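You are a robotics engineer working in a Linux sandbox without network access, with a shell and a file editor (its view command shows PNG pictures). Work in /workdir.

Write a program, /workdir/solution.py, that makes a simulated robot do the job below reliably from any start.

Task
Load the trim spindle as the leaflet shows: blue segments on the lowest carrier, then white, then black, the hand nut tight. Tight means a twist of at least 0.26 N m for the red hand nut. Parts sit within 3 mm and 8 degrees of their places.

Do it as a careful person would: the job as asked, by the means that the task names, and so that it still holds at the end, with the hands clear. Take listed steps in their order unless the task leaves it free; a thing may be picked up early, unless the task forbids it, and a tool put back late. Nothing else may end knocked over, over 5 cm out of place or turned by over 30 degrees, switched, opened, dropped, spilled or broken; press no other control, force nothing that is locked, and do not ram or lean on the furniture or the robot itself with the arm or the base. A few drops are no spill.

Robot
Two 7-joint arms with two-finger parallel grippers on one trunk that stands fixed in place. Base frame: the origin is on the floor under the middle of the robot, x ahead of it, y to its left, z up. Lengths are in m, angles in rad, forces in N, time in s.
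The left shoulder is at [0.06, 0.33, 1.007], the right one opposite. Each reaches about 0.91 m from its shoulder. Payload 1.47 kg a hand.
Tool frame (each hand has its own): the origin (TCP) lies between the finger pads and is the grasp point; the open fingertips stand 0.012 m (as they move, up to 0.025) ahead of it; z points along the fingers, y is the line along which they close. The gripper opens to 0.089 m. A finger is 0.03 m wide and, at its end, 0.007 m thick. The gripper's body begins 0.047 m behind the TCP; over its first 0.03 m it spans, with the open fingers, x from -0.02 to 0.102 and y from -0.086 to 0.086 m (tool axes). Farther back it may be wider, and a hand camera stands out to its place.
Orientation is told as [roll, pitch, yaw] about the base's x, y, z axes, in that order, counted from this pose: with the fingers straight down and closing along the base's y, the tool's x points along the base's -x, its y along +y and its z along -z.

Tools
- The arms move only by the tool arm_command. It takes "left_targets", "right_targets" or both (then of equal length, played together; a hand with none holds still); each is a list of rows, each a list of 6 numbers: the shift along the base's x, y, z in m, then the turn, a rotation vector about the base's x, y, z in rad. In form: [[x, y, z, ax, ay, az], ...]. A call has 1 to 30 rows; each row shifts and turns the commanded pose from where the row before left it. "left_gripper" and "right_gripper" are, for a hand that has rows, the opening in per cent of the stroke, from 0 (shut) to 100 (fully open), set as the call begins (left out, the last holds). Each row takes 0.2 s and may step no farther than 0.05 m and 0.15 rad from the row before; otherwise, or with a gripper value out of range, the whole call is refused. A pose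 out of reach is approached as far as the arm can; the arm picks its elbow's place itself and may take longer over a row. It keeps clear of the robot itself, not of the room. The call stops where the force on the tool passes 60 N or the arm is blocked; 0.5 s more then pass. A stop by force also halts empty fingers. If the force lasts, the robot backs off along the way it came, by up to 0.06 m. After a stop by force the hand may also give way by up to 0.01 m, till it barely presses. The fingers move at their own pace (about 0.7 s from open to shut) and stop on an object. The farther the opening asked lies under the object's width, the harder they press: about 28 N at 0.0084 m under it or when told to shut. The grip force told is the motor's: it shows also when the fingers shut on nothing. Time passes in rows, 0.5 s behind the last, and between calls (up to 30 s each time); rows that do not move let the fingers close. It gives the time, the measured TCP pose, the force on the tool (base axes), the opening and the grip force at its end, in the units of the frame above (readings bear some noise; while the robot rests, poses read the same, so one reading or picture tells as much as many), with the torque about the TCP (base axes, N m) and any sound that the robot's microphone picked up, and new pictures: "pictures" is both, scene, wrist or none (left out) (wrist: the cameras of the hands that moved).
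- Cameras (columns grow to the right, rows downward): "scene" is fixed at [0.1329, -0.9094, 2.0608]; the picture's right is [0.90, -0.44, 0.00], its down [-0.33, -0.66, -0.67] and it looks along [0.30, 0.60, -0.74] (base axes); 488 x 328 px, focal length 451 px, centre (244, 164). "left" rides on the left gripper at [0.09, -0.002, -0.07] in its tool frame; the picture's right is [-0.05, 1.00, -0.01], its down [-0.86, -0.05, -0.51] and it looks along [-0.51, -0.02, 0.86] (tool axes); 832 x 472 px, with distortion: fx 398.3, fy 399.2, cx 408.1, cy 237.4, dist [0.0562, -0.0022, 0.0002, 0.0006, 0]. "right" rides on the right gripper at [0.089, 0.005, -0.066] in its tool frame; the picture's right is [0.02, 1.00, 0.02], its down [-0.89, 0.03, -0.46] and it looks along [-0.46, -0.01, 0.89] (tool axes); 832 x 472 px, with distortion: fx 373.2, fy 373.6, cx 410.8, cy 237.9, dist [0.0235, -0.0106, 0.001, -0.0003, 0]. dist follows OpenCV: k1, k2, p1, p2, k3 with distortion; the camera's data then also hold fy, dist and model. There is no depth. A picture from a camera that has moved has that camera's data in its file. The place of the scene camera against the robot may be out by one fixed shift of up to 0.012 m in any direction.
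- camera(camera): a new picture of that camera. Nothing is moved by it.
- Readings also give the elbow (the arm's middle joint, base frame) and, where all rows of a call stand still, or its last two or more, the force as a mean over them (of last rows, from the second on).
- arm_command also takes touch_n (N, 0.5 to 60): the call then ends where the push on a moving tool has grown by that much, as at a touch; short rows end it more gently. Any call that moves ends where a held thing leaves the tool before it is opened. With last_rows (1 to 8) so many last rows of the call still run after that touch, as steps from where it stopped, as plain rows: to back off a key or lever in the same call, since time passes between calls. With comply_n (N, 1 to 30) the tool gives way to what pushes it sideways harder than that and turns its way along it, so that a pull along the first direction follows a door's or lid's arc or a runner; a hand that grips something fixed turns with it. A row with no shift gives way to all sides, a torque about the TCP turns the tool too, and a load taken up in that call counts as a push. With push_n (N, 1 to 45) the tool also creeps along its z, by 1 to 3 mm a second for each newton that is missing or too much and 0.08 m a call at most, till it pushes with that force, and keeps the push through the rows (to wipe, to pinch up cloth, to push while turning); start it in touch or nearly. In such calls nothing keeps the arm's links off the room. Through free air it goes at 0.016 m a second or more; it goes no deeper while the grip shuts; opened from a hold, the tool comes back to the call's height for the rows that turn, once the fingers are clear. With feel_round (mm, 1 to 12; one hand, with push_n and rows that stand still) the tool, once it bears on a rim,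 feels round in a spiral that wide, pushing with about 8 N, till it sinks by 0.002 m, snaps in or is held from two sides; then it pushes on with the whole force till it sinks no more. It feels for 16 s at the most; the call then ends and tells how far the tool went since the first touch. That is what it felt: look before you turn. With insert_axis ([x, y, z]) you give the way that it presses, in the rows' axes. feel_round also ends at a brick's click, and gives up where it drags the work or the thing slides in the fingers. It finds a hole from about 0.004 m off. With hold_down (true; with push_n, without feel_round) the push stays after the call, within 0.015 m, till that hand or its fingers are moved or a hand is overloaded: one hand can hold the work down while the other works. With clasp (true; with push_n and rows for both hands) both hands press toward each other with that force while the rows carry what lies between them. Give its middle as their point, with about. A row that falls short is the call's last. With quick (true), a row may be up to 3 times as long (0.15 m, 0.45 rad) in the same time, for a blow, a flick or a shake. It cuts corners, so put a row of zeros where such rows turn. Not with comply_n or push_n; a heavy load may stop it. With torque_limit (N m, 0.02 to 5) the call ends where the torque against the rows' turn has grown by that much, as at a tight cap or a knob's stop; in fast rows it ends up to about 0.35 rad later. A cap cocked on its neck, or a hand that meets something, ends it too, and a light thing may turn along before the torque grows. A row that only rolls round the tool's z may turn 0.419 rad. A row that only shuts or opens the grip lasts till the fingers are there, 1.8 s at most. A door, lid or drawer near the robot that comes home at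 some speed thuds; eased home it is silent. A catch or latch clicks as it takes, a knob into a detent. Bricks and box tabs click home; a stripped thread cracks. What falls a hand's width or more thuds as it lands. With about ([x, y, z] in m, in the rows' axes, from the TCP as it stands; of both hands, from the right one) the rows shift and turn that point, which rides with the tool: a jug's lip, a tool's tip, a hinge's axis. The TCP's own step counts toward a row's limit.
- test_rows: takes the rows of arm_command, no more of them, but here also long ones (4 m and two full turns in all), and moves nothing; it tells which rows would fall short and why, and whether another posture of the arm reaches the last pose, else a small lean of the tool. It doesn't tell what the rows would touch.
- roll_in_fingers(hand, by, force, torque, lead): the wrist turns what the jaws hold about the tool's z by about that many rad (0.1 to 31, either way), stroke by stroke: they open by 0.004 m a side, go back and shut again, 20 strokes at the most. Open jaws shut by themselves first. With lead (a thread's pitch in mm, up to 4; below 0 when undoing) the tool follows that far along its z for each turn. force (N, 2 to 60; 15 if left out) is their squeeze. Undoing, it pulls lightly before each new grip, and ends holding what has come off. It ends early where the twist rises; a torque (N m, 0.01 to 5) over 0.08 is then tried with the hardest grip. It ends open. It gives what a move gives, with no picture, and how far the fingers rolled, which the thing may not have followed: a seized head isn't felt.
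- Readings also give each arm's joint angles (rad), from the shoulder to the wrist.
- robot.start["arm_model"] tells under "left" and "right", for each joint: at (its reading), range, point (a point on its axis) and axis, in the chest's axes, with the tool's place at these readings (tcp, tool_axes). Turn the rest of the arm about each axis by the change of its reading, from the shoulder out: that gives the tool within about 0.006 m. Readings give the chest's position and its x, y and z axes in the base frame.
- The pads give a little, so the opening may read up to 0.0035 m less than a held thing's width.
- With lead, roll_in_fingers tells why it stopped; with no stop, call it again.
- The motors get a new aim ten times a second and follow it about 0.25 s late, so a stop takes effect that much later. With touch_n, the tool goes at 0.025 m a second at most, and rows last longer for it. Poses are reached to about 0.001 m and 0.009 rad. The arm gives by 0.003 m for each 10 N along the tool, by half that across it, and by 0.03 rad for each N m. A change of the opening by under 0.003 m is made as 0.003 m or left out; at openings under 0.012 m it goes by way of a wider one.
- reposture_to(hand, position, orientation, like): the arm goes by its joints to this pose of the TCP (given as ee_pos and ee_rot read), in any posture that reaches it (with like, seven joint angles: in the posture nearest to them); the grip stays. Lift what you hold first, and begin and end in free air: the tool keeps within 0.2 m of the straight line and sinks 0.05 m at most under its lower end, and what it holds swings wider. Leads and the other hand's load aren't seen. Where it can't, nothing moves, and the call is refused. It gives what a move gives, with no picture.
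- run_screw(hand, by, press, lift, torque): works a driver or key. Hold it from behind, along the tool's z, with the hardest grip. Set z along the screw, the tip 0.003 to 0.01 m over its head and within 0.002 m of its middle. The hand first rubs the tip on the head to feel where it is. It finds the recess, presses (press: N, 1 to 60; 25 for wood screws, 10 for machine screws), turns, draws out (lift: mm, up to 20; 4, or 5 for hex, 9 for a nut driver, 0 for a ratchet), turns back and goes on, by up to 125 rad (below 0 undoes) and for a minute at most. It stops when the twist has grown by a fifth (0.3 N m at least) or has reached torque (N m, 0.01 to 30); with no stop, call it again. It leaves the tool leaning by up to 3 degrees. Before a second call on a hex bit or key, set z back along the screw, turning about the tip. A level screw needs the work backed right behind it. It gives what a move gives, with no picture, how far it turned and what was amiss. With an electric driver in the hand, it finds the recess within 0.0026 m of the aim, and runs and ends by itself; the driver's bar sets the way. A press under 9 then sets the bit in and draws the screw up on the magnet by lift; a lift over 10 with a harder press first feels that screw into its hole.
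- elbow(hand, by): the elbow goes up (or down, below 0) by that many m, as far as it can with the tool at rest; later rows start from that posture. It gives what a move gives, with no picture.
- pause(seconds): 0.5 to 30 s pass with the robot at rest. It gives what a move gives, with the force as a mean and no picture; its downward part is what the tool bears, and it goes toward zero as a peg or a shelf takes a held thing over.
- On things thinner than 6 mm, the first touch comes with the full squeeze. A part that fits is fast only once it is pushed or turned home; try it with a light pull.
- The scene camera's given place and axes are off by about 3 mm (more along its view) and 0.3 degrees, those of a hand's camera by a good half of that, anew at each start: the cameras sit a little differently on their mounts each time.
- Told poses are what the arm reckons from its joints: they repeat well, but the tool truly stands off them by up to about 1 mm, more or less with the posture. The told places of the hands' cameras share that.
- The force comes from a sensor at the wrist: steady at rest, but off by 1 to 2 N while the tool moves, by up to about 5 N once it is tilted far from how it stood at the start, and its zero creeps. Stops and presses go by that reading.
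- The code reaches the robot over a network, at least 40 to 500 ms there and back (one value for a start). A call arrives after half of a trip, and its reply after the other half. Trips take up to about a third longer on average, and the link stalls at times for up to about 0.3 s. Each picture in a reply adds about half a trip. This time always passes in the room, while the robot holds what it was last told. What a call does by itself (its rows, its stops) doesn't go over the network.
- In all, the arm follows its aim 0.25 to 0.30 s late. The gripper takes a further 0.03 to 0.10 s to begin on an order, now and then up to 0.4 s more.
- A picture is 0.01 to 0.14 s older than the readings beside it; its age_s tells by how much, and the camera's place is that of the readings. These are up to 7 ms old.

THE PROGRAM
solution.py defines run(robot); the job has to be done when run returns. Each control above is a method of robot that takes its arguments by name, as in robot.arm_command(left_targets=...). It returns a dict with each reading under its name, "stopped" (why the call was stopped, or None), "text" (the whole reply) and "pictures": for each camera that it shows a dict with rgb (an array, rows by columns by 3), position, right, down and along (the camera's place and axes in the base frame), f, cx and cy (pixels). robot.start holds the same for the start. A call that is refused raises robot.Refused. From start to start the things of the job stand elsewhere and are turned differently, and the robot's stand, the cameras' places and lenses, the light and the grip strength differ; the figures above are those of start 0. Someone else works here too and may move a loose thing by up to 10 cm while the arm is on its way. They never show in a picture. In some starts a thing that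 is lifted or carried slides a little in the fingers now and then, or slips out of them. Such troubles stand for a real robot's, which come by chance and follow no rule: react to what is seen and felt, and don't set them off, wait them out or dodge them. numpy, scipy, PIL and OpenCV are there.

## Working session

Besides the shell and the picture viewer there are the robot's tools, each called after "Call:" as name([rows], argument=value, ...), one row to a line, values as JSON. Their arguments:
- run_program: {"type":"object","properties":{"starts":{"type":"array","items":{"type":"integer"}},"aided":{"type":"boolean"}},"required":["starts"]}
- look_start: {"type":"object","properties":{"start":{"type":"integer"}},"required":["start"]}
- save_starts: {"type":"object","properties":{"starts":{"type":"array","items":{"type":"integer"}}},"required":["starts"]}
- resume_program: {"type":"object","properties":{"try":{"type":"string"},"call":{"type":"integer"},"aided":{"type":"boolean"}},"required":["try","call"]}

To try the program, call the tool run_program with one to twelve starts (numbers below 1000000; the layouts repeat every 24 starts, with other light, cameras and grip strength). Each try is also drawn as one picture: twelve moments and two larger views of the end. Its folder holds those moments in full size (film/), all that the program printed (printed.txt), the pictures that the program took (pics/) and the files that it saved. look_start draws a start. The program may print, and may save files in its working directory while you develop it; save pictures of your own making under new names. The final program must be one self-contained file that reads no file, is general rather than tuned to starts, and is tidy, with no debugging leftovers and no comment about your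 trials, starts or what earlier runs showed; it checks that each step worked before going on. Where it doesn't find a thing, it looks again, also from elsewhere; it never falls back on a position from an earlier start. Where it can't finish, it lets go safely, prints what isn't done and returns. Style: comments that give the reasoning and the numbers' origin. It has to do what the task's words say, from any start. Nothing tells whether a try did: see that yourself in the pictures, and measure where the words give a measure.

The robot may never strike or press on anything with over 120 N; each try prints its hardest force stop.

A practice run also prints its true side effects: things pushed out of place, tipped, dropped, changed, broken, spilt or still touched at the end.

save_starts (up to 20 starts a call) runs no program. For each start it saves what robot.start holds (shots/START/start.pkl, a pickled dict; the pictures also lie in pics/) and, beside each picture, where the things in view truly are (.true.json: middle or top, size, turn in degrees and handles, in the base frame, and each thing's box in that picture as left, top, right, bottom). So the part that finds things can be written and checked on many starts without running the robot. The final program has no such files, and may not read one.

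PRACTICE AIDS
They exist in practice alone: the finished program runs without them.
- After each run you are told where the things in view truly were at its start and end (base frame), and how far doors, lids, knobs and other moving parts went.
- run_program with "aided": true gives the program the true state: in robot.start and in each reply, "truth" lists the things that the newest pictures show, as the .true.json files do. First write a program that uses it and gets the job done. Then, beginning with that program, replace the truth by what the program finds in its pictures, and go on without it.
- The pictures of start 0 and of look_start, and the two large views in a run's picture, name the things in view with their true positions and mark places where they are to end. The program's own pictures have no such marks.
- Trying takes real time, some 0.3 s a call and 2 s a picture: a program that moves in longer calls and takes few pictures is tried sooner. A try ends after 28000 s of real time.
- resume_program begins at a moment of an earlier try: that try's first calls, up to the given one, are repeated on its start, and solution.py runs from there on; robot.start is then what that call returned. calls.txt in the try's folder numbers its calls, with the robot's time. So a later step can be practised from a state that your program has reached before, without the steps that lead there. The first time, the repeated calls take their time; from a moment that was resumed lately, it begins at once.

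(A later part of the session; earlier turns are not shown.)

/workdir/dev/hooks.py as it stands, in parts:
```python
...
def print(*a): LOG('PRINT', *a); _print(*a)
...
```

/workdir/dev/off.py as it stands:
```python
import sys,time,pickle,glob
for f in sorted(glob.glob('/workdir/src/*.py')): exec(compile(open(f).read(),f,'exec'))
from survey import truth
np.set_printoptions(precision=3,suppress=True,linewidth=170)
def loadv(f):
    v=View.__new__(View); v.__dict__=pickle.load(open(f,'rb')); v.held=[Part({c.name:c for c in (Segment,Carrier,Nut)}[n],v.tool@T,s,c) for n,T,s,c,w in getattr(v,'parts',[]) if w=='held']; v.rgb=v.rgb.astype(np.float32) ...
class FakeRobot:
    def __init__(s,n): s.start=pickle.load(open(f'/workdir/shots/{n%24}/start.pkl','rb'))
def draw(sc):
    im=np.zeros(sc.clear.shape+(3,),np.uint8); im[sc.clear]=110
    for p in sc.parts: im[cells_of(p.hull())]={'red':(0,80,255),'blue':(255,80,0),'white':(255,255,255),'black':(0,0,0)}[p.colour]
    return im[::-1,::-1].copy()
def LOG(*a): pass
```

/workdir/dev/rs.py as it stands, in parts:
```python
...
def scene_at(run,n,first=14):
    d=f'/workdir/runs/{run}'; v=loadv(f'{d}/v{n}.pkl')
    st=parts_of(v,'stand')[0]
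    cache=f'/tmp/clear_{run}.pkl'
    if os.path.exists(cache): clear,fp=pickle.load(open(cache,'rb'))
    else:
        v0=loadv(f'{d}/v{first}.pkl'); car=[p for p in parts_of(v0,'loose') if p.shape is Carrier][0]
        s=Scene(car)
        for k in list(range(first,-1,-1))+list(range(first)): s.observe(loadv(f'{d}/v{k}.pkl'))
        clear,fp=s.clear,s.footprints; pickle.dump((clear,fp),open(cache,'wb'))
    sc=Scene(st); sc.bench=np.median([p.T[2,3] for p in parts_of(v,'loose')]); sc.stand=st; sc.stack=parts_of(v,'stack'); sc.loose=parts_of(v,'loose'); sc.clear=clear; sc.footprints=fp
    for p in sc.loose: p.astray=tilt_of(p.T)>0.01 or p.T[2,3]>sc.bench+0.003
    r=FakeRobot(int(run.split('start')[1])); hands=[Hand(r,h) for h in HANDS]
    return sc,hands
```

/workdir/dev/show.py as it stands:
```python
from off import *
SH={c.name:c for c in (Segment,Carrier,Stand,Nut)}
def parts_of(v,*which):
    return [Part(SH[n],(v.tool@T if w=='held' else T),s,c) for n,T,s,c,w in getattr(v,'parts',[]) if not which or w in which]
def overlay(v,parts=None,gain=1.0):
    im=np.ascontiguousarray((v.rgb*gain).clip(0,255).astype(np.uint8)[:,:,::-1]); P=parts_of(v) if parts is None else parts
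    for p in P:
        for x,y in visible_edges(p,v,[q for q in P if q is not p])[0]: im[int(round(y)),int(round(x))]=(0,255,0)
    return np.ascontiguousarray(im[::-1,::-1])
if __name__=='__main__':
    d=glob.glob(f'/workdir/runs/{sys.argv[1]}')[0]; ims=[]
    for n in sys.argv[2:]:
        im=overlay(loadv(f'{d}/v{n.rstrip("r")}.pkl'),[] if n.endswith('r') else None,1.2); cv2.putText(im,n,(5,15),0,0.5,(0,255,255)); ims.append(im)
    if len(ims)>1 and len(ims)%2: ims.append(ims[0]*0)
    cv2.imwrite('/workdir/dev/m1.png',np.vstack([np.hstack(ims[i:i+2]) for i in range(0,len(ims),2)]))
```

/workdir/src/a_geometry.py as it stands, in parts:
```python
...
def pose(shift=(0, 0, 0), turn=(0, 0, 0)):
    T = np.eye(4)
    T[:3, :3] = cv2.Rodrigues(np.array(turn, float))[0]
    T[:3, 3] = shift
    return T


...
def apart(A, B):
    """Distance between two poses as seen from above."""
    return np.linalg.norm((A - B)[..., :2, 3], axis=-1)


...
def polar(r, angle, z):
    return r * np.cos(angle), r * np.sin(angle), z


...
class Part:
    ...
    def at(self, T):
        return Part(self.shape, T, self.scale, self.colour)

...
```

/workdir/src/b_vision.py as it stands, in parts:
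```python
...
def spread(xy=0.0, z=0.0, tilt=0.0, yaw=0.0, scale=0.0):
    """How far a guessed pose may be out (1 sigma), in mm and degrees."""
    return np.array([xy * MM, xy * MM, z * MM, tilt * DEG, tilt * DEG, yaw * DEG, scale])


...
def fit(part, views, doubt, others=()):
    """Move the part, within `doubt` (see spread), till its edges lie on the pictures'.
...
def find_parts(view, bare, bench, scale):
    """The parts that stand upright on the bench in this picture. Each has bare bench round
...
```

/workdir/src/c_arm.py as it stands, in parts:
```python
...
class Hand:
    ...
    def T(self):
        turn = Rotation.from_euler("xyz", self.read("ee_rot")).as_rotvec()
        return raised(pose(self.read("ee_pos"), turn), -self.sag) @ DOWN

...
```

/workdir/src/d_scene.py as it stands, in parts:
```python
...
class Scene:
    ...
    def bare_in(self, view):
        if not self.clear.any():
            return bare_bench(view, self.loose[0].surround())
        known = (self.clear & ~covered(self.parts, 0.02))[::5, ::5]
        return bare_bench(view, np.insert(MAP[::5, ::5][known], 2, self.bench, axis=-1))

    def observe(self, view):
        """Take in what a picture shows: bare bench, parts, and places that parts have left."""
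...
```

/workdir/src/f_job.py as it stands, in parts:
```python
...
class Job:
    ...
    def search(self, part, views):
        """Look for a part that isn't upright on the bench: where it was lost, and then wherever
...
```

Call:
run_program(starts=[24,25,26,27,28,29,30,32], aided=true)

```text
start 24: the program ran to its end; ended at 1504 s after 555 calls; force stops 0; side effects: none; picture: runs/029_start24/film.png
truly, at the start (base frame, m): spindle stand middle [0.673, 0.232, 0.798], turned -106.0 degrees; trim carrier middle [0.538, 0.325, 0.752], turned -87.0 degrees; blue trim segment middle [0.53, 0.211, 0.743], turned -163.0 degrees; blue trim segment middle [0.602, -0.177, 0.743], turned 149.0 degrees; blue trim segment middle [0.527, -0.047, 0.743], turned 59.0 degrees; blue trim segment middle [0.673, -0.028, 0.743], turned -98.0 degrees; trim carrier middle [0.689, 0.382, 0.752], turned -68.0 degrees; white trim segment middle [0.676, 0.074, 0.743], turned -120.0 degrees; white trim segment middle [0.768, 0.188, 0.743], turned 78.0 degrees; white trim segment middle [0.775, 0.067, 0.743], turned 102.0 degrees; white trim segment middle [0.749, -0.008, 0.743], turned -96.0 degrees; trim carrier middle [0.627, 0.506, 0.752], turned -72.0 degrees; black trim segment middle [0.623, 0.068, 0.743], turned 92.0 degrees; black trim segment middle [0.516, 0.074, 0.743], turned 108.0 degrees; black trim segment middle [0.831, -0.079, 0.743], turned -108.0 degrees; black trim segment middle [0.615, -0.057, 0.743], turned 93.0 degrees
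truly, at the end (base frame, m): spindle stand middle [0.632, 0.225, 0.798], turned -133.0 degrees; trim carrier middle [0.632, 0.225, 0.768], turned -130.0 degrees; blue trim segment middle [0.666, 0.197, 0.762], turned -130.0 degrees; blue trim segment middle [0.603, 0.191, 0.762], turned 139.0 degrees; trim carrier middle [0.632, 0.224, 0.799], turned -44.0 degrees; white trim segment middle [0.663, 0.194, 0.794], turned -134.0 degrees; white trim segment middle [0.601, 0.194, 0.794], turned 135.0 degrees; trim carrier middle [0.632, 0.224, 0.831], turned -133.0 degrees; black trim segment middle [0.664, 0.195, 0.825], turned -132.0 degrees; black trim segment middle [0.603, 0.192, 0.825], turned 138.0 degrees; black trim segment middle [0.6, 0.254, 0.825], turned 48.0 degrees; black trim segment middle [0.662, 0.256, 0.825], turned -43.0 degrees; red hand nut middle [0.632, 0.225, 0.856], turned -76.0 degrees; runner block middle [0.642, -0.257, 0.747], turned -77.0 degrees
Setback: the carrier slipped out of the fingers.
Setback: the fingers have no proper hold of the blue segment.
Setback: the carrier met something on its way.
Setback: the white segment is not in its seat.
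The spindle is loaded and its nut is tight.

start 25: the program ran to its end; ended at 1958 s after 714 calls; force stops 0; side effects: none; picture: runs/029_start25/film.png
truly, at the start (base frame, m): spindle stand middle [0.682, 0.172, 0.81], turned -87.0 degrees; trim carrier middle [0.573, 0.345, 0.762], turned -85.0 degrees; blue trim segment middle [0.629, -0.183, 0.752], turned 87.0 degrees; blue trim segment middle [0.617, 0.022, 0.752], turned -90.0 degrees; blue trim segment middle [0.541, -0.151, 0.752], turned -78.0 degrees; blue trim segment middle [0.692, -0.18, 0.752], turned -60.0 degrees; trim carrier middle [0.729, 0.324, 0.762], turned -90.0 degrees; white trim segment middle [0.809, -0.107, 0.752], turned 118.0 degrees; white trim segment middle [0.787, 0.036, 0.752], turned 93.0 degrees; white trim segment middle [0.68, 0.059, 0.752], turned 103.0 degrees; white trim segment middle [0.651, -0.066, 0.752], turned -33.0 degrees; trim carrier middle [0.625, 0.531, 0.762], turned -120.0 degrees; black trim segment middle [0.711, -0.033, 0.752], turned 94.0 degrees; black trim segment middle [0.562, 0.039, 0.752], turned 114.0 degrees; black trim segment middle [0.746, 0.002, 0.752], turned 93.0 degrees; black trim segment middle [0.562, -0.062, 0.752], turned 98.0 degrees
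truly, at the end (base frame, m): spindle stand middle [0.633, 0.192, 0.81], turned -63.0 degrees; trim carrier middle [0.633, 0.192, 0.778], turned -65.0 degrees; blue trim segment middle [0.592, 0.173, 0.772], turned 116.0 degrees; blue trim segment middle [0.653, 0.151, 0.772], turned -155.0 degrees; trim carrier middle [0.634, 0.192, 0.811], turned -63.0 degrees; white trim segment middle [0.594, 0.171, 0.805], turned 118.0 degrees; white trim segment middle [0.654, 0.152, 0.805], turned -153.0 degrees; trim carrier middle [0.633, 0.193, 0.843], turned -152.0 degrees; black trim segment middle [0.711, -0.033, 0.752], turned 94.0 degrees; black trim segment middle [0.552, 0.066, 0.752], turned 118.0 degrees; black trim segment middle [0.746, 0.002, 0.752], turned 93.0 degrees; black trim segment middle [0.562, -0.062, 0.752], turned 98.0 degrees; red hand nut middle [0.561, 0.233, 0.755], turned -97.0 degrees; runner block middle [0.656, -0.284, 0.756], turned -52.0 degrees
Setback: the blue segment slipped out of the fingers.
Setback: the stand has been moved.
Setback: the stand has been moved.
Setback: the stand has been moved.
Setback: the stand has been moved.
Setback: the stand has been moved.
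Setback: the stand has been moved.
Setback: the stand has been moved.
Setback: the stand has been moved.
Setback: the stand has been moved.
Setback: the stand has been moved.
Setback: the stand has been moved.
Setback: the stand has been moved.
Setback: the stand has been moved.
Setback: the stand has been moved.
Setback: the stand has been moved.
Setback: the stand has been moved.
Setback: the stand has been moved.
Setback: the stand has been moved.
Setback: the stand has been moved.
Setback: the stand has been moved.
Setback: the stand has been moved.
Setback: the stand has been moved.
Setback: the stand has been moved.
Setback: the stand has been moved.
Stopped: too many tries have brought nothing. Not done: putting on 4 x black segment, putting on 1 x nut, tightening the nut.

start 26: the program ran to its end; ended at 1152 s after 391 calls; force stops 0; side effects: none; picture: runs/029_start26/film.png
truly, at the start (base frame, m): spindle stand middle [0.707, 0.227, 0.797], turned -47.0 degrees; trim carrier middle [0.546, 0.346, 0.748], turned -85.0 degrees; blue trim segment middle [0.545, -0.089, 0.739], turned 96.0 degrees; blue trim segment middle [0.581, 0.061, 0.739], turned -78.0 degrees; blue trim segment middle [0.705, -0.024, 0.739], turned -87.0 degrees; blue trim segment middle [0.717, 0.103, 0.739], turned -71.0 degrees; trim carrier middle [0.704, 0.378, 0.748], turned -70.0 degrees; white trim segment middle [0.531, 0.021, 0.739], turned -70.0 degrees; white trim segment middle [0.774, 0.053, 0.739], turned 124.0 degrees; white trim segment middle [0.679, 0.06, 0.739], turned -88.0 degrees; white trim segment middle [0.521, 0.107, 0.739], turned -95.0 degrees; trim carrier middle [0.634, 0.585, 0.748], turned -51.0 degrees; black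 trim segment middle [0.796, -0.064, 0.739], turned 125.0 degrees; black trim segment middle [0.678, -0.109, 0.739], turned -85.0 degrees; black trim segment middle [0.641, -0.044, 0.739], turned 88.0 degrees; black trim segment middle [0.616, 0.095, 0.739], turned -52.0 degrees
truly, at the end (base frame, m): spindle stand middle [0.641, 0.25, 0.797], turned -46.0 degrees; trim carrier middle [0.641, 0.25, 0.765], turned -137.0 degrees; blue trim segment middle [0.608, 0.219, 0.759], turned 133.0 degrees; blue trim segment middle [0.672, 0.216, 0.759], turned -137.0 degrees; trim carrier middle [0.641, 0.25, 0.798], turned -46.0 degrees; white trim segment middle [0.608, 0.218, 0.792], turned 134.0 degrees; white trim segment middle [0.673, 0.217, 0.792], turned -136.0 degrees; trim carrier middle [0.642, 0.25, 0.831], turned -46.0 degrees; black trim segment middle [0.673, 0.217, 0.825], turned -136.0 degrees; black trim segment middle [0.61, 0.282, 0.825], turned 44.0 degrees; black trim segment middle [0.609, 0.218, 0.825], turned 134.0 degrees; black trim segment middle [0.674, 0.282, 0.825], turned -46.0 degrees; red hand nut middle [0.641, 0.25, 0.858], turned -117.0 degrees
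The spindle is loaded and its nut is tight.

start 27: the program ran to its end; ended at 1159 s after 424 calls; force stops 0; side effects: none; picture: runs/029_start27/film.png
truly, at the start (base frame, m): spindle stand middle [0.733, 0.073, 0.795], turned -107.0 degrees; trim carrier middle [0.607, 0.204, 0.748], turned -100.0 degrees; blue trim segment middle [0.721, -0.312, 0.739], turned -84.0 degrees; blue trim segment middle [0.537, -0.296, 0.739], turned -78.0 degrees; blue trim segment middle [0.613, -0.301, 0.739], turned -53.0 degrees; blue trim segment middle [0.788, -0.314, 0.739], turned 117.0 degrees; trim carrier middle [0.766, 0.216, 0.748], turned -92.0 degrees; white trim segment middle [0.646, -0.048, 0.739], turned -97.0 degrees; white trim segment middle [0.558, -0.037, 0.739], turned 66.0 degrees; white trim segment middle [0.693, -0.163, 0.739], turned -62.0 degrees; white trim segment middle [0.589, -0.163, 0.739], turned 33.0 degrees; trim carrier middle [0.736, 0.373, 0.748], turned -102.0 degrees; black trim segment middle [0.531, -0.144, 0.739], turned -72.0 degrees; black trim segment middle [0.692, -0.098, 0.739], turned -67.0 degrees; black trim segment middle [0.769, -0.195, 0.739], turned -69.0 degrees; black trim segment middle [0.744, -0.091, 0.739], turned 58.0 degrees
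truly, at the end (base frame, m): spindle stand middle [0.602, 0.009, 0.795], turned -132.0 degrees; trim carrier middle [0.602, 0.009, 0.764], turned -131.0 degrees; blue trim segment middle [0.573, -0.025, 0.759], turned 139.0 degrees; trim carrier middle [0.602, 0.009, 0.828], turned -132.0 degrees; white trim segment middle [0.574, -0.024, 0.79], turned 138.0 degrees; trim carrier middle [0.602, 0.009, 0.796], turned -132.0 degrees; black trim segment middle [0.635, -0.02, 0.822], turned -132.0 degrees; black trim segment middle [0.632, 0.041, 0.822], turned -42.0 degrees; black trim segment middle [0.573, -0.024, 0.822], turned 138.0 degrees; black trim segment middle [0.57, 0.039, 0.822], turned 48.0 degrees; red hand nut middle [0.602, 0.009, 0.854], turned -177.0 degrees; runner block middle [0.599, -0.372, 0.743], turned -142.0 degrees; end stop middle [0.629, -0.435, 0.744], turned -75.0 degrees
The spindle is loaded and its nut is tight.

start 28: the program ran to its end; ended at 1320 s after 437 calls; force stops 0; side effects: none; picture: runs/029_start28/film.png
truly, at the start (base frame, m): spindle stand middle [0.665, -0.011, 0.798], turned -113.0 degrees; trim carrier middle [0.619, 0.128, 0.747], turned -103.0 degrees; blue trim segment middle [0.659, -0.225, 0.737], turned 94.0 degrees; blue trim segment middle [0.512, -0.36, 0.737], turned 67.0 degrees; blue trim segment middle [0.679, -0.138, 0.737], turned -68.0 degrees; blue trim segment middle [0.772, -0.121, 0.737], turned -89.0 degrees; trim carrier middle [0.761, 0.167, 0.747], turned -85.0 degrees; white trim segment middle [0.519, -0.236, 0.737], turned -97.0 degrees; white trim segment middle [0.621, -0.23, 0.737], turned -101.0 degrees; white trim segment middle [0.636,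 -0.378, 0.737], turned 76.0 degrees; white trim segment middle [0.552, -0.122, 0.737], turned -102.0 degrees; trim carrier middle [0.711, 0.32, 0.747], turned -101.0 degrees; black trim segment middle [0.598, -0.324, 0.737], turned 51.0 degrees; black trim segment middle [0.555, 0.006, 0.737], turned -132.0 degrees; black trim segment middle [0.744, -0.226, 0.737], turned -100.0 degrees; black trim segment middle [0.819, -0.302, 0.737], turned -50.0 degrees
truly, at the end (base frame, m): spindle stand middle [0.602, -0.016, 0.798], turned -135.0 degrees; trim carrier middle [0.602, -0.016, 0.765], turned -135.0 degrees; blue trim segment middle [0.568, -0.05, 0.759], turned 135.0 degrees; trim carrier middle [0.602, -0.016, 0.833], turned -45.0 degrees; white trim segment middle [0.568, -0.05, 0.793], turned 133.0 degrees; trim carrier middle [0.603, -0.017, 0.799], turned -136.0 degrees; black trim segment middle [0.569, 0.018, 0.827], turned 45.0 degrees; black trim segment middle [0.569, -0.05, 0.827], turned 134.0 degrees; black trim segment middle [0.636, -0.051, 0.827], turned -136.0 degrees; black trim segment middle [0.637, 0.017, 0.827], turned -46.0 degrees; red hand nut middle [0.602, -0.016, 0.861], turned 171.0 degrees; runner block middle [0.511, -0.484, 0.742], turned -62.0 degrees
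Setback: the fingers have no proper hold of the blue segment.
The spindle is loaded and its nut is tight.

start 29: the program ran to its end; ended at 1269 s after 436 calls; force stops 0; side effects: none; picture: runs/029_start29/film.png
truly, at the start (base frame, m): spindle stand middle [0.685, -0.061, 0.797], turned -97.0 degrees; trim carrier middle [0.634, 0.115, 0.749], turned -84.0 degrees; blue trim segment middle [0.542, -0.229, 0.739], turned 77.0 degrees; blue trim segment middle [0.566, -0.388, 0.739], turned -92.0 degrees; blue trim segment middle [0.688, -0.175, 0.739], turned -98.0 degrees; blue trim segment middle [0.726, -0.18, 0.739], turned -87.0 degrees; trim carrier middle [0.782, 0.118, 0.749], turned -106.0 degrees; white trim segment middle [0.534, -0.071, 0.739], turned 66.0 degrees; white trim segment middle [0.58, -0.261, 0.739], turned -97.0 degrees; white trim segment middle [0.643, -0.271, 0.739], turned -104.0 degrees; white trim segment middle [0.745, -0.402, 0.739], turned -73.0 degrees; trim carrier middle [0.822, 0.283, 0.749], turned -118.0 degrees; black trim segment middle [0.491, -0.274, 0.739], turned -108.0 degrees; black trim segment middle [0.624, -0.376, 0.739], turned 84.0 degrees; black trim segment middle [0.558, -0.14, 0.739], turned 78.0 degrees; black trim segment middle [0.718, -0.294, 0.739], turned -121.0 degrees
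truly, at the end (base frame, m): spindle stand middle [0.608, -0.11, 0.797], turned -109.0 degrees; trim carrier middle [0.608, -0.11, 0.765], turned -108.0 degrees; blue trim segment middle [0.565, -0.096, 0.76], turned 72.0 degrees; trim carrier middle [0.608, -0.11, 0.798], turned -110.0 degrees; white trim segment middle [0.566, -0.094, 0.792], turned 70.0 degrees; white trim segment middle [0.593, -0.152, 0.792], turned 159.0 degrees; trim carrier middle [0.609, -0.11, 0.831], turned -109.0 degrees; black trim segment middle [0.595, -0.153, 0.825], turned 161.0 degrees; black trim segment middle [0.623, -0.067, 0.825], turned -18.0 degrees; black trim segment middle [0.566, -0.096, 0.825], turned 71.0 degrees; black trim segment middle [0.652, -0.125, 0.825], turned -108.0 degrees; red hand nut middle [0.608, -0.11, 0.857], turned -46.0 degrees; runner block middle [0.511, -0.448, 0.743], turned -115.0 degrees; end stop middle [0.606, -0.479, 0.743], turned -72.0 degrees; cavity insert middle [0.551, -0.585, 0.744], turned -9.0 degrees
The spindle is loaded and its nut is tight.

start 30: the program ran to its end; ended at 1333 s after 429 calls; force stops 0; side effects: none; picture: runs/029_start30/film.png
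truly, at the start (base frame, m): spindle stand middle [0.666, 0.053, 0.795], turned -100.0 degrees; trim carrier middle [0.608, 0.221, 0.747], turned -104.0 degrees; blue trim segment middle [0.743, -0.086, 0.737], turned 79.0 degrees; blue trim segment middle [0.541, 0.022, 0.737], turned -84.0 degrees; blue trim segment middle [0.65, -0.3, 0.737], turned 113.0 degrees; blue trim segment middle [0.528, -0.082, 0.737], turned -111.0 degrees; trim carrier middle [0.752, 0.207, 0.747], turned -108.0 degrees; white trim segment middle [0.698, -0.086, 0.737], turned -107.0 degrees; white trim segment middle [0.569, -0.161, 0.737], turned -78.0 degrees; white trim segment middle [0.642, -0.194, 0.737], turned 90.0 degrees; white trim segment middle [0.77, -0.189, 0.737], turned -86.0 degrees; trim carrier middle [0.73, 0.395, 0.747], turned -123.0 degrees; black trim segment middle [0.621, -0.082, 0.737], turned 64.0 degrees; black trim segment middle [0.582, -0.302, 0.737], turned -72.0 degrees; black trim segment middle [0.574, -0.085, 0.737], turned -121.0 degrees; black trim segment middle [0.738, -0.302, 0.737], turned -67.0 degrees
truly, at the end (base frame, m): spindle stand middle [0.585, 0.019, 0.795], turned -125.0 degrees; trim carrier middle [0.585, 0.019, 0.763], turned -127.0 degrees; blue trim segment middle [0.557, -0.017, 0.757], turned 142.0 degrees; trim carrier middle [0.585, 0.019, 0.828], turned -125.0 degrees; white trim segment middle [0.559, -0.018, 0.79], turned 145.0 degrees; trim carrier middle [0.585, 0.019, 0.796], turned -125.0 degrees; black trim segment middle [0.548, 0.045, 0.823], turned 55.0 degrees; black trim segment middle [0.622, -0.008, 0.823], turned -126.0 degrees; black trim segment middle [0.559, -0.017, 0.823], turned 144.0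 degrees; black trim segment middle [0.612, 0.056, 0.823], turned -36.0 degrees; red hand nut middle [0.585, 0.019, 0.855], turned -63.0 degrees; runner block middle [0.537, -0.408, 0.742], turned -84.0 degrees; end stop middle [0.605, -0.409, 0.741], turned -130.0 degrees
Setback: the stand has been moved.
The spindle is loaded and its nut is tight.

start 32: the program ran to its end; ended at 1354 s after 492 calls; force stops 0; side effects: none; picture: runs/029_start32/film.png
truly, at the start (base frame, m): spindle stand middle [0.728, 0.13, 0.808], turned -74.0 degrees; trim carrier middle [0.592, 0.279, 0.758], turned -81.0 degrees; blue trim segment middle [0.705, -0.211, 0.748], turned 80.0 degrees; blue trim segment middle [0.538, 0.117, 0.748], turned -146.0 degrees; blue trim segment middle [0.677, 0.022, 0.748], turned -63.0 degrees; blue trim segment middle [0.77, 0.009, 0.748], turned -89.0 degrees; trim carrier middle [0.726, 0.35, 0.758], turned -75.0 degrees; white trim segment middle [0.601, -0.201, 0.748], turned -100.0 degrees; white trim segment middle [0.558, -0.082, 0.748], turned -100.0 degrees; white trim segment middle [0.653, -0.238, 0.748], turned -69.0 degrees; white trim segment middle [0.786, -0.09, 0.748], turned -91.0 degrees; trim carrier middle [0.642, 0.506, 0.758], turned -80.0 degrees; black trim segment middle [0.607, 0.01, 0.748], turned 68.0 degrees; black trim segment middle [0.708, -0.06, 0.748], turned -89.0 degrees; black trim segment middle [0.624, 0.134, 0.748], turned 61.0 degrees; black trim segment middle [0.801, -0.187, 0.748], turned -126.0 degrees
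truly, at the end (base frame, m): spindle stand middle [0.611, 0.143, 0.808], turned -66.0 degrees; trim carrier middle [0.611, 0.143, 0.775], turned -70.0 degrees; blue trim segment middle [0.566, 0.126, 0.769], turned 110.0 degrees; blue trim segment middle [0.628, 0.098, 0.769], turned -160.0 degrees; trim carrier middle [0.612, 0.143, 0.809], turned -155.0 degrees; white trim segment middle [0.632, 0.099, 0.803], turned -155.0 degrees; white trim segment middle [0.568, 0.122, 0.803], turned 115.0 degrees; trim carrier middle [0.611, 0.142, 0.843], turned -156.0 degrees; black trim segment middle [0.63, 0.099, 0.837], turned -156.0 degrees; black trim segment middle [0.655, 0.161, 0.837], turned -66.0 degrees; black trim segment middle [0.568, 0.123, 0.837], turned 114.0 degrees; black trim segment middle [0.593, 0.186, 0.837], turned 24.0 degrees; red hand nut middle [0.611, 0.143, 0.871], turned -62.0 degrees; runner block middle [0.585, -0.306, 0.751], turned -116.0 degrees
Setback: the blue segment is not where it was.
Setback: the nut slipped out of the fingers.
The spindle is loaded and its nut is tight.
```

```bash
cd /workdir/runs && grep -n -m4 -B7 "stand has been" 029_start25/log.txt | cut -c1-150 | head -48; echo; grep track 029_start25/log.txt | awk '{printf "%s ", $(NF>0?4:4)}' | cut -c1-600; echo; grep -B4 -A3 "stand has been" 029_start30/log.txt | cut -c1-150
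```

```text
70- 476.2 v45 MOVE white segment at [0.681, 0.06] -167 left lean 0 w 13 tw 0 -> [0.68, 0.05] -137
71- 488.2 v46 way 7 0.01157 [50 50 54]
72- 491.0 v47 held white segment [0.56 0.59] [ 0.1 -2.3  0.5]mm [-2.2  0.1  0.3]deg
73- 495.7 v47 MOVE white segment at [0.68, 0.051] -137 left lean 0 w 64 tw 0 SEAT
74- 513.0 v48 way 27 0.1047 [50 50 50 50 50 89 89 89 89]
75- 521.5 v49 held white segment [0.6  0.61] [1.4 0.1 0.4]mm [ 0.2 -1.8 -0.5]deg
76- 521.5 v49 track 0.3547 [-0.6 -0.3  0.6]mm [0.  0.  1.1]deg
77: 521.5 v49 PRINT Setback: the stand has been moved.
78- 525.4 v49 way 25 0.0009015 [169  50  50  50  50  50  50  50  50]
79- 535.7 v50 held white segment [0.62 0.58] [-0.1 -0.1 -0.1]mm [-0. -0.  0.]deg
80- 543.4 v51 MOVE white segment at [0.648, 0.019] -62 left lean 0 w 64 tw 0 SEAT
81- 557.7 v52 way 32 0.1351 [50 50 50 50 50 50 50 90 90 90 99]
82- 567.8 v53 held white segment [0.63 0.64] [1.  0.3 0.5]mm [ 0.3 -1.7 -0. ]deg
83- 567.8 v53 track 0.3534 [-0.5 -0.5  0.7]mm [0.  0.  1.1]deg
84: 567.8 v53 PRINT Setback: the stand has been moved.
--
94- 621.0 v58 MOVE white segment at [0.788, 0.036] -177 left lean -35 w 64 tw 0 -> [0.648, 0.018] -177
95- 634.5 v59 way 30 0.1413 [50 51 51 51 51 51 51 51 51 51]
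96- 642.9 v60 held white segment [0.57 0.54] [1.3 0.1 0.2]mm [ 0.  -0.2 -0.2]deg
97- 647.5 v60 MOVE white segment at [0.648, 0.018] -177 left lean 0 w 64 tw 0 SEAT
98- 657.9 v61 way 34 0.2123 [50 50 50 50 50 50 50 50 50 50 89 98]
99- 670.4 v62 held white segment [0.56 0.58] [1.8 0.1 0.6]mm [-0.1 -1.9 -0.1]deg
100- 670.4 v62 track 0.3596 [-0.8 -0.4 -0.4]mm [0.  0.  0.3]deg
101: 670.4 v62 PRINT Setback: the stand has been moved.
--
142- 904.0 v81 down carrier None [-0.2  0.3  0.5]mm [ 0.2 -0.1  0.1]deg
143- 906.2 v82 track 0.5526 [-0.1  0.6 -0.1]mm [ 0.   0.  -0.3]deg
144- 906.2 v82 seated carrier 0.5667 [ 0.  0. -0.]mm [ 0.  -0.2 -0. ]deg
145- 906.2 v82 MOVE black segment at [0.562, 0.04] -156 left lean 0 w 64 tw 0 SEAT
146- 917.4 v83 way 36 0.1357 [ 50  50  50  50  50  50  55 121 123 123 123 123]
147- 929.3 v84 held black segment [0.48 0.49] [ 0.6 -0.5  0.1]mm [-0.1 -2.  -0.7]deg
148- 929.3 v84 track 0.3229 [-0.5  0.6 -0.1]mm [ 0.   0.  -0.7]deg
149: 929.3 v84 PRINT Setback: the stand has been moved.

0.558 0.5223 0.5063 0.6302 0.4185 0.4968 0.5435 0.6204 0.3963 0.5165 0.3849 0.5661 0.617 0.6196 0.5755 0.5885 0.3547 0.3534 0.3795 0.3757 0.3596 0.3671 0.4917 0.4503 0.5339 0.4324 0.5293 0.6221 0.5762 0.6481 0.5526 0.3229 0.3148 0.3307 0.3253 0.3159 0.3395 0.3275 0.3185 0.3311 0.3148 0.3453 0.3302 0.3258 0.3052 0.3177 0.3036 0.331 0.3302 0.3066 0.3053 0.3075 

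 522.5 v42 held white segment [0.52 0.59] [ 1.9 -0.   0.5]mm [ 0.3 -2.3 -0.4]deg
 522.5 v42 track 0.3739 [ 0.7  0.2 -0.4]mm [ 0.   0.  -0.9]deg
 524.2 v43 held white segment [0.64 0.61] [ 0.6 -0.1 -0. ]mm [-0.  -0.1  0. ]deg
 524.2 v43 track 0.3584 [-0.1 -0.4  0.2]mm [0.  0.  1.4]deg
 524.2 v43 PRINT Setback: the stand has been moved.
 528.8 v43 way 25 0.0008388 [169  50  50  50  50  50  50  50  50]
 539.4 v44 held white segment [0.5  0.47] [-0.3  0.1  0.1]mm [-0.   0.1  0.1]deg
 563.1 v48 MOVE white segment at [0.694, -0.093] -36 right lean 0 w 64 tw 0 SEAT
```

```bash
cd /workdir && cat src/b_vision.py | sed -n 1,262p
```

```text
# --------------------------------------------------------- fitting a part to a picture

class View:
    """A hand camera's picture, with the poses of the camera, the tool and what it holds."""

    def __init__(self, picture, camera, tool, opening, held):
        self.camera, self.tool, self.opening = camera, tool, opening
        self.held = [held.at(tool @ held.T)] if held else []
        self.focal = np.array([picture["f"], picture.get("fy", picture["f"])])
        self.centre = np.array([picture["cx"], picture["cy"]])
        self.dist = picture.get("dist", np.zeros(5))
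        self.rgb = cv2.GaussianBlur(np.asarray(picture["rgb"], np.float32), (0, 0), 0.6)
        # An edge counts by half when it is three times as steep as the picture's grain.
        grain = np.median(np.linalg.norm(np.diff(self.rgb[::4], axis=1), axis=2))
        self.faint = max(5.0, 3 * grain)

    def moved(self, change):
        view = copy.copy(self)
        view.camera, view.tool, view.held = change @ self.camera, change @ self.tool, []
        return view

    def from_tool(self):
        """The same picture, for fitting what rides with the tool, in the tool frame."""
        return self.moved(inv(self.tool))

    def project(self, points):
        c = local(self.camera, points)
        x, y = (np.clip(c[..., k] / np.maximum(c[..., 2], MM), -1.5, 1.5) for k in (0, 1))
        k1, k2, p1, p2, k3 = self.dist
        rr = x * x + y * y
        gain = 1 + rr * (k1 + rr * (k2 + rr * k3))
        return self.centre + self.focal * np.stack(
            [x * gain + 2 * p1 * x * y + p2 * (rr + 2 * x * x),
             y * gain + 2 * p2 * x * y + p1 * (rr + 2 * y * y)], axis=-1)

    def frames(self, pixels):
        """Whether pixels lie in the picture, and not right at its border."""
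        return ((pixels > 5) & (pixels < np.array(self.rgb.shape[1::-1]) - 6)).all(-1)

    def sees(self, points, parts=()):
        """Whether points are in the picture and hidden by neither fingers nor parts."""
        seen = self.frames(self.project(points))
        points, eye = points[seen], self.camera[:3, 3]
        rays, lengths = unit(eye - points), np.linalg.norm(eye - points, axis=1)
        depths = np.minimum(np.arange(0.06, 0.17, 0.004), lengths[:, None])
        in_hand = local(self.tool, eye - rays[:, None] * depths[..., None])
        hidden = (gap_to_boxes(in_hand, hand_boxes(self.opening)[:6]) < MM).any(1)
        for part in [*parts, *self.held]:       # follow each ray up from the part's underside
            entry = -local(part.T, points)[:, 2] / np.maximum(rays @ part.T[:3, 2], 0.01)
            steps = entry.clip(0)[:, None] + np.geomspace(3e-4, 0.14, 48)
            hidden |= part.contains(points[:, None] + rays[:, None] * steps[..., None]).any(1)
        seen[seen] = ~hidden
        return seen

    def sample(self, pixels, image=None):
        at = pixels.astype(np.float32).reshape(len(pixels), -1, 2)
        image = self.rgb if image is None else image
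        values = cv2.remap(image, at, None, cv2.INTER_CUBIC, borderMode=cv2.BORDER_REPLICATE)
        return values.reshape(pixels.shape[:-1] + image.shape[2:])

    def share(self, mask, points):
        """The share of the points that fall on a mask of the picture."""
        pixels = self.project(points)
        return (self.frames(pixels) & (self.sample(pixels, mask) > 0.5)).mean()

    def shades(self, points):
        """The colours at points, as logarithms, so that a change of light only adds to them."""
        return np.log(self.sample(self.project(points)).clip(0) + 10)


def spread(xy=0.0, z=0.0, tilt=0.0, yaw=0.0, scale=0.0):
    """How far a guessed pose may be out (1 sigma), in mm and degrees."""
    return np.array([xy * MM, xy * MM, z * MM, tilt * DEG, tilt * DEG, yaw * DEG, scale])


def visible_edges(part, view, others):
    """For the part's edge samples that show: pixel, direction across the edge, and how far
    the edge moves that way for a shift, turn or growth of the part."""
    eye = local(part.T, view.camera[:3, 3]) / part.size(1)
    edges = [part.shape.edges]
    for r, low, high in part.shape.rounds:      # a round wall's outline depends on the eye
        half = np.arccos(min(1.0, r / np.hypot(*eye[:2])))
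        for a in np.arctan2(eye[1], eye[0]) + np.array([half, -half]):
            edges.append(line(polar(r, a, low), polar(r, a, high)))
    edges = np.vstack(edges)
    points = part.points(edges[:, :3])
    seen = (view.frames(view.project(points)) if part.shape is Fingertips
            else view.sees(points, [part, *others]))
    edges, points = edges[seen], points[seen]
    pixels = view.project(points)
    moves = (view.project(points[:, None] + part.T[:3, :3].T * 1e-5) - pixels[:, None]) / 1e-5
    across = unit(np.einsum("nk,nkj->nj", edges[:, 3:], moves))[:, ::-1] * (-1, 1)
    shift = np.einsum("nkj,nj->nk", moves, across)
    arm = part.size(edges[:, :3])
    return pixels, across, np.c_[shift, np.cross(arm, shift), (arm * shift).sum(1)]


def edges_near(view, pixels, across, steps):
    """The picture's edges on a short line across each sample: place and strength (0 to 1)."""
    lines = pixels[:, None] + across[:, None] * steps[:, None]
    along = across[:, None, ::-1] * (1.2, -1.2)
    colours = sum(view.sample(lines + k * along) for k in (-1, 0, 1)) / 3
    slope = np.linalg.norm(colours[:, 2:] - colours[:, :-2], axis=2)
    before, here, after = slope[:, :-2], slope[:, 1:-1], slope[:, 2:]
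    peak = (here > before) & (here >= after) & (here > view.faint / 2)
    between = np.where(peak, (before - after) / (before - 2 * here + after - 1e-6), 0) / 4
    return steps[2:-2] + between, peak * here ** 2 / (here ** 2 + view.faint ** 2)


def fit(part, views, doubt, others=()):
    """Move the part, within `doubt` (see spread), till its edges lie on the pictures'.
    Returns how well the pictures bear them out, from 0 to 1."""
    free = doubt > 0
    moved = np.zeros(free.sum())        # in units of the doubt
    for searching in (True, False):
        samples = [(view, *visible_edges(part, view, others)) for view in views]
        samples = [s for s in samples if len(s[1]) >= 20]
        if not samples:
            return 0.0
        slope = np.vstack([s[3] for s in samples])[:, free] * doubt[free]
        reach = 6 + searching * min(50, int(2.5 * np.linalg.norm(slope, axis=1).max()))
        steps = np.arange(-reach, reach + 0.1, 0.5)
        place, strength = map(np.vstack, zip(*(edges_near(*s[:3], steps) for s in samples)))
        seeds = likely_moves(slope, strength, reach) if searching else [0 * moved]
        strongest = np.argsort(-strength, axis=1)[:, :4 + reach // 4]
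        place, strength = (np.take_along_axis(a, strongest, 1) for a in (place, strength))
        results = [settle(slope, place, strength, seed, moved) for seed in seeds]
        support, move = max(results, key=lambda r: r[0] - 0.002 * r[1] @ r[1])
        moved += move
        change = np.zeros(7)
        change[free] = move * doubt[free]
        part.T = part.T @ pose(change[:3], change[3:6])
        part.scale *= 1 + change[6]
    return support


def likely_moves(slope, strength, reach):
    """Of many moves spread over the doubt, the few that bring most samples near an edge."""
    blur = max(2.0, reach / 8)
    near = ndimage.gaussian_filter1d(ndimage.maximum_filter1d(strength, int(2 * blur) + 1), blur)
    moves = np.random.default_rng(0).normal(size=(1500, slope.shape[1]))
    rows = np.arange(0, len(slope), 1 + len(slope) // 400)
    columns = np.rint(2 * moves @ slope[rows].T).astype(int) + near.shape[1] // 2
    score = near[rows, np.clip(columns, 0, near.shape[1] - 1)].mean(1)
    return [0 * moves[0], *moves[np.argsort(-score)[:8]]]


def settle(slope, place, strength, move, moved):
    """Least squares that draws each sample to the edges near it, ever more narrowly."""
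    for width in (2.5, 2, 1.5, 1.2, 1, 0.8, 0.7, 0.7, 0.7):     # pixels
        pull = strength * np.exp(-0.5 * ((place - (slope @ move)[:, None]) / width) ** 2)
        total = pull.sum(1)
        weighted = slope.T * total / (total + 0.3) / (2 * width) ** 2
        aim = (pull * place).sum(1) / (total + 1e-9)
        move = np.linalg.solve(weighted @ slope + np.eye(len(move)), weighted @ aim - moved)
    return pull.max(1).mean(), move


# ----------------------------------------------------------- finding parts in a picture

SUPPORTED = 0.4         # a true part's edges are borne out by 0.5 to 0.8, chance ones less
GRID = 1.5 * MM         # a pixel or two in a picture from the lookouts
BENCH_GUESS = 0.75      # a bench's usual height; it serves only till the true one is measured
COLOURS = {Segment: TIERS, Carrier: ("red",), Nut: ("red",), Stand: ("black",)}


def bare_bench(view, known):
    """Where the picture shows bare bench, as an image of 0 and 1: the even stretches that
    take in points known to be bare, and have their colour but for shadows."""
    columns, rows = view.project(known[view.sees(known)]).astype(int).T
    if len(rows) < 20:
        return np.zeros(view.rgb.shape[:2], np.float32)
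    shade = np.log(cv2.GaussianBlur(view.rgb, (0, 0), 1.3) + 10)
    slope = np.linalg.norm(np.hypot(*np.gradient(shade, axis=(0, 1))), axis=2)
    shade -= np.median(shade[rows, columns], axis=0)
    even = ((slope < max(0.02, 3 * np.median(slope[rows, columns])))
            & (np.ptp(shade, axis=2) < 0.16) & (abs(shade[..., 1] + 0.15) < 0.55))
    labels, _ = ndimage.label(ndimage.binary_opening(even, iterations=4))
    share = np.bincount(labels[rows, columns], minlength=labels.max() + 1) / len(rows)
    return ((share > 0.1)[labels] & (labels > 0)).astype(np.float32)


def bench_shade(part, view):
    """The colour of the bench round a part. Judging the part's colours against it takes out
    the light and the camera's cast."""
    surround = part.surround()
    return np.median(view.shades(surround[view.sees(surround)]), axis=0)


def colour_name(against_bench):
    red, green, blue = against_bench
    if abs(red - blue) > 0.4:
        return "red" if red > blue else "blue"      # the carriers' orange counts as red
    return "white" if green > 0.05 else "black"


def looks_like(part, view):
    """The name of the part's colour, or None if too little of it shows."""
    # Glare can make a black segment's top brighter than the bench, but not its chamfer too.
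    skin = part.points(Segment.chamfer if part.shape is Segment else part.shape.skin)
    skin = skin[view.sees(skin)]
    if len(skin) < 8 or view.sees(part.surround()).sum() < 12:
        return None
    name = colour_name(np.median(view.shades(skin), axis=0) - bench_shade(part, view))
    return "black" if name == "white" and part.shape is Stand else name


def stands_out(segment, view):
    """Many a chance edge has a segment's curve, but a true segment is of one colour and has
    bench close round it. Returns the share of its outline for which that holds."""
    if abs(np.diff(view.shades(segment.points(Segment.skin)), axis=0)).max() > 0.3:
        return 0.0
    own, halo = (view.shades(segment.points(points)) - bench_shade(segment, view)
                 for points in (Segment.chamfer, Segment.halo))
    is_bench = (np.ptp(halo, axis=-1) < 0.2) & (halo[..., 1] > -0.7) & (halo[..., 1] < 0.22)
    return (is_bench & (abs(own - halo).max(-1) > 0.12)).any(0).mean()


def grid_pixels(view, x, y, z):
    return view.project(np.stack(np.broadcast_arrays(x[:, None], y, z), axis=-1))


def flat_edges(views, x, y, z):
    """The pictures' edges laid flat on a grid at this height, where whatever lies that high
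    has its true form. They are complex numbers with twice the edge's angle, so it is all
    one which side of an edge is the brighter."""
    field = count = 0
    for view in views:
        pixels = grid_pixels(view, x, y, z)
        pixels_per_cell = (x[1] - x[0]) * view.focal[0] / (view.camera[2, 3] - z)
        flat = view.sample(pixels, cv2.GaussianBlur(view.rgb, (0, 0), 0.3 * pixels_per_cell))
        slope = (cv2.Sobel(flat, -1, 0, 1) + 1j * cv2.Sobel(flat, -1, 1, 0)) / 8
        framed = view.frames(pixels)
        field += framed * (slope ** 2).sum(2) / ((abs(slope) ** 2).sum(2) + view.faint ** 2)
        count += framed
    return (field / np.maximum(count, min(len(views), 2))).astype(np.complex64)


def matches(field, x, y, outline, yaws, least):
    """Where an outline, in mm, fits such edges: (score, x, y, yaw), the best first."""
    at, direction = ((outline[:, k] + 1j * outline[:, k + 1]) for k in (0, 3))
    at = at * MM / (x[1] - x[0])
    half = int(abs(at).max()) + 2
    scores = []
    for turn in np.exp(1j * yaws):
        kernel = np.zeros((2 * half + 1, 2 * half + 1), np.complex64)
        cells = np.rint([(at * turn).real, (at * turn).imag]).astype(int) + half
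        np.add.at(kernel, tuple(cells), -(direction * turn) ** 2 / len(at))
        scores.append(sum(cv2.filter2D(f(field), -1, f(kernel), borderType=cv2.BORDER_CONSTANT)
                          for f in (np.real, np.imag)))
    scores = np.array(scores)
    best = scores.max(0)
    peaks = np.argwhere((best == ndimage.maximum_filter(best, 5)) & (best > least))
    return sorted([(best[i, j], x[i], y[j], yaws[scores[:, i, j].argmax()]) for i, j in peaks])[::-1]


def yaws_of(shape):
    """The turns in which a shape's outline has to be tried."""
    return np.arange(0, shape.period, 7.5 * DEG) if shape in (Segment, Carrier) else np.zeros(1)


def outline_matches(view, shape, bench, scale):
```

```bash
cd /workdir/dev && OMP_NUM_THREADS=1 python show.py 029_start25 84r 84 && sed -n 262,400p ../src/b_vision.py | grep -n "def \|SUPPORTED"
```

```text
1:def outline_matches(view, shape, bench, scale):
16:def overlap(a, b):
25:def find_parts(view, bare, bench, scale):
42:            if support > SUPPORTED and part.colour in COLOURS[shape]:
50:def fit_upright(part, views, others=()):
60:def fallen_guesses(part, views, low, high):
78:def triangulate_carrier(views):
92:            if min(support, max(supports)) > SUPPORTED and other.sees(best.hull()).mean() > 0.6:
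98:def true_mount(views, parts):
106:                    and fit_upright(seen, [view]) > SUPPORTED):
117:    def mount(x):                       # x counts in the errors that the robot's data name
120:    def misfits(x):
```

View /workdir/dev/m1.png

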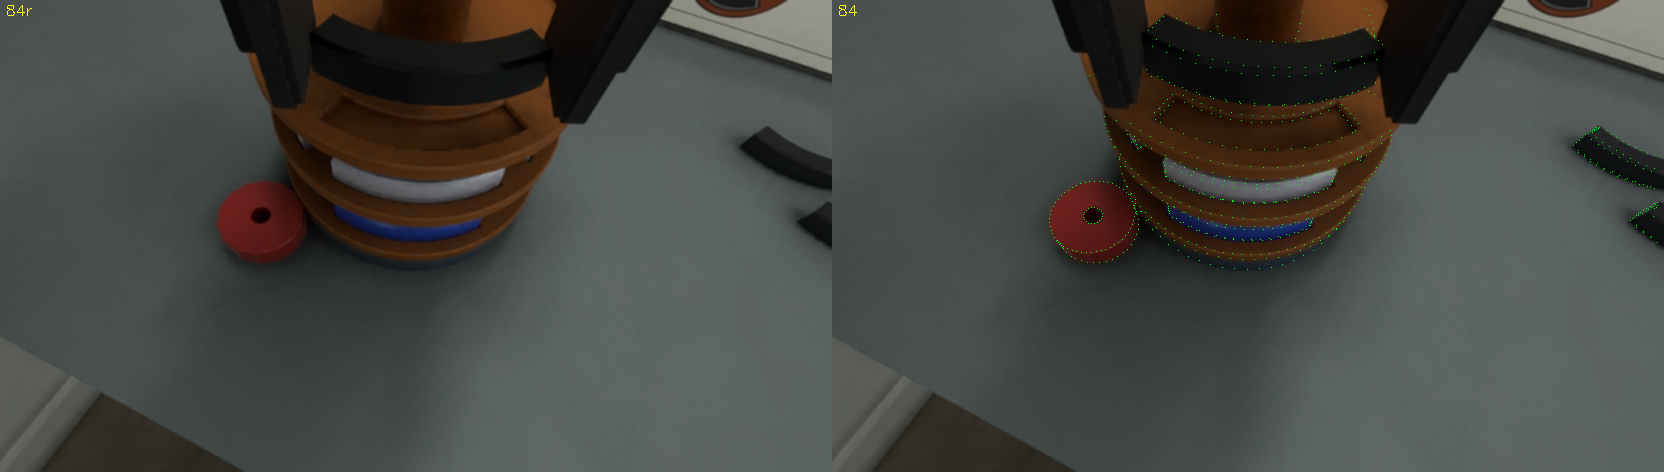

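```bash
cd /workdir/dev && cat > t9.py <<'E'
from show import *
import re
rng=np.random.default_rng(0)
mode=sys.argv[1]
def prep(v):
    if mode=='f3':
        grain=np.median(np.linalg.norm(np.diff(v.rgb[::4],axis=1),axis=2)); v.faint=max(3.0,3*grain)
    if mode=='br':
        grain=np.median(np.linalg.norm(np.diff(v.rgb[::4],axis=1),axis=2)); v.faint=max(np.median(v.rgb)/24,3*grain)
    return v
for d in sorted(glob.glob('/workdir/runs/02[79]_*')):
    ns=[int(m[1]) for l in open(d+'/log.txt') if (m:=re.search(r'v(\d+) track',l))]
    tr=[];ch=[];fa=[];br=[];gr=[]
    for n in ns:
        v=prep(loadv(f'{d}/v{n}.pkl'))
        if not v.held or v.held[0].shape is not Segment: continue
        st=parts_of(v,'stand')+parts_of(v,'stack'); top=[p for p in st if p.shape in(Stand,Carrier)][-1]
        def sup(sh):
            ps=[p.at(pose(sh)@p.T) for p in st]; t=ps[st.index(top)]
            return fit(t,[v],spread(xy=3,z=1,yaw=2),[p for p in ps if p is not t])
        tr.append(sup((0,0,0))); ch+=[sup(polar(r,rng.uniform(0,7),0)) for r in (0.02,0.04)]; fa.append(v.faint); br.append(np.median(v.rgb)); gr.append(np.median(np.linalg.norm(np.diff(v.rgb[::4],axis=1),axis=2)))
    print(d[-11:],f'bright {np.median(br):.0f} grain {np.median(gr):.2f} faint {np.median(fa):.1f} true {min(tr):.2f} {np.median(tr):.2f} chance {np.median(ch):.2f} {max(ch):.2f}')
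E
export OMP_NUM_THREADS=1; (python t9.py x > /tmp/a.txt & python t9.py br > /tmp/b.txt; wait); cat /tmp/a.txt; echo; cut -c1-12,33- /tmp/b.txt; grep -h "seated" ../runs/02[5-9]*/log.txt | awk '{for(i=1;i<=NF;i++) if($i ~ /^0\.[0-9]+$/){print $i, $4, $5; break}}' | sort -n | head -8
```

```text
027_start13 bright 73 grain 0.64 faint 5.0 true 0.42 0.49 chance 0.14 0.24
027_start21 bright 102 grain 1.63 faint 5.0 true 0.42 0.48 chance 0.16 0.30
027_start22 bright 78 grain 1.81 faint 5.4 true 0.45 0.54 chance 0.16 0.25
/027_start7 bright 74 grain 0.94 faint 5.0 true 0.52 0.57 chance 0.15 0.21
029_start24 bright 76 grain 1.47 faint 5.0 true 0.41 0.48 chance 0.15 0.35
029_start25 bright 64 grain 0.64 faint 5.0 true 0.29 0.33 chance 0.13 0.39
029_start26 bright 83 grain 1.68 faint 5.0 true 0.48 0.52 chance 0.17 0.28
029_start27 bright 94 grain 0.74 faint 5.0 true 0.48 0.55 chance 0.15 0.25
029_start28 bright 66 grain 1.27 faint 5.0 true 0.48 0.55 chance 0.14 0.23
029_start29 bright 96 grain 1.18 faint 5.0 true 0.45 0.52 chance 0.13 0.27
029_start30 bright 60 grain 0.82 faint 5.0 true 0.36 0.42 chance 0.10 0.21
029_start32 bright 80 grain 1.67 faint 5.0 true 0.52 0.54 chance 0.18 0.26

027_start13  faint 3.1 true 0.49 0.55 chance 0.16 0.27
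027_start21 3 faint 4.9 true 0.42 0.48 chance 0.16 0.30
027_start22  faint 5.4 true 0.45 0.54 chance 0.16 0.25
/027_start7  faint 3.1 true 0.57 0.62 chance 0.20 0.28
029_start24  faint 4.4 true 0.43 0.50 chance 0.17 0.37
029_start25  faint 2.7 true 0.39 0.42 chance 0.17 0.44
029_start26  faint 5.0 true 0.48 0.53 chance 0.16 0.28
029_start27  faint 3.9 true 0.51 0.57 chance 0.17 0.27
029_start28  faint 3.8 true 0.51 0.59 chance 0.19 0.29
029_start29  faint 4.0 true 0.48 0.56 chance 0.17 0.30
029_start30  faint 2.7 true 0.40 0.49 chance 0.16 0.28
029_start32  faint 5.0 true 0.52 0.55 chance 0.18 0.26
0.4207 black segment
0.424 black segment
0.4298 black segment
0.4366 black segment
0.4414 black segment
0.4495 black segment
0.4497 black segment
0.475 black segment
```

```bash
cd /workdir/dev && cat > t10.py <<'E'
from show import *
mode=sys.argv[1]
def prep(v):
    grain=np.median(np.linalg.norm(np.diff(v.rgb[::4],axis=1),axis=2))
    if mode=='br': v.faint=max(np.clip(np.median(v.rgb)/22,2.5,5),3*grain)
    return v
for d in sorted(glob.glob('/workdir/runs/02[79]_*')):
    ref=loadv(f'{d}/v14.pkl'); P=parts_of(ref,'loose','stand'); car=[p for p in P if p.shape is Carrier][0]
    s=Scene(car); hits=Counter(); false=[]
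    vs=[prep(loadv(f'{d}/v{k}.pkl')) for k in range(14)]
    for v in vs: s.observe(v)
    for v in vs:
        for f in find_parts(v,s.bare_in(v),s.bench,s.scale):
            m=[i for i,p in enumerate(P) if p.kind==f.kind and apart(p.T,f.T)<0.012]
            if m: hits[m[0]]+=1
            else: false.append((str(f),np.round(f.T[:2,3],2).tolist()))
    print(d[-8:],len(P),sum(hits.values()),sorted(hits[i] for i in range(len(P)))[:3],false[:3])
E
export OMP_NUM_THREADS=1; (python t10.py x > /tmp/a.txt & python t10.py br > /tmp/b.txt; wait); cat /tmp/a.txt; echo; cat /tmp/b.txt
```

```text
_start13 17 124 [2, 5, 5] []
_start21 17 126 [2, 2, 3] []
_start22 17 142 [2, 4, 5] []
7_start7 17 139 [2, 2, 4] []
_start24 17 124 [2, 3, 4] []
_start25 17 125 [1, 2, 3] [('nut', [0.57, 0.23]), ('nut', [0.56, 0.23]), ('nut', [0.56, 0.23])]
_start26 17 135 [2, 4, 5] []
_start27 17 128 [3, 3, 5] []
_start28 17 127 [3, 6, 6] []
_start29 17 122 [3, 5, 5] []
_start30 17 114 [2, 4, 4] []
_start32 17 138 [2, 4, 5] [('blue segment', [0.66, -0.16]), ('blue segment', [0.66, -0.16])]

_start13 17 123 [2, 5, 5] []
_start21 17 126 [2, 2, 3] []
_start22 17 142 [2, 4, 5] []
7_start7 17 139 [2, 2, 4] []
_start24 17 124 [2, 3, 4] []
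_start25 17 124 [1, 2, 3] [('nut', [0.57, 0.23]), ('nut', [0.56, 0.23]), ('nut', [0.56, 0.23])]
_start26 17 135 [2, 4, 5] []
_start27 17 128 [3, 3, 5] [('black segment', [0.71, 0.13])]
_start28 17 127 [3, 6, 6] [('nut', [0.61, -0.1]), ('black segment', [0.68, 0.05])]
_start29 17 122 [3, 5, 5] [('black segment', [0.66, -0.12])]
_start30 17 114 [2, 4, 4] []
_start32 17 138 [2, 4, 5] [('blue segment', [0.66, -0.16]), ('blue segment', [0.66, -0.16])]
```

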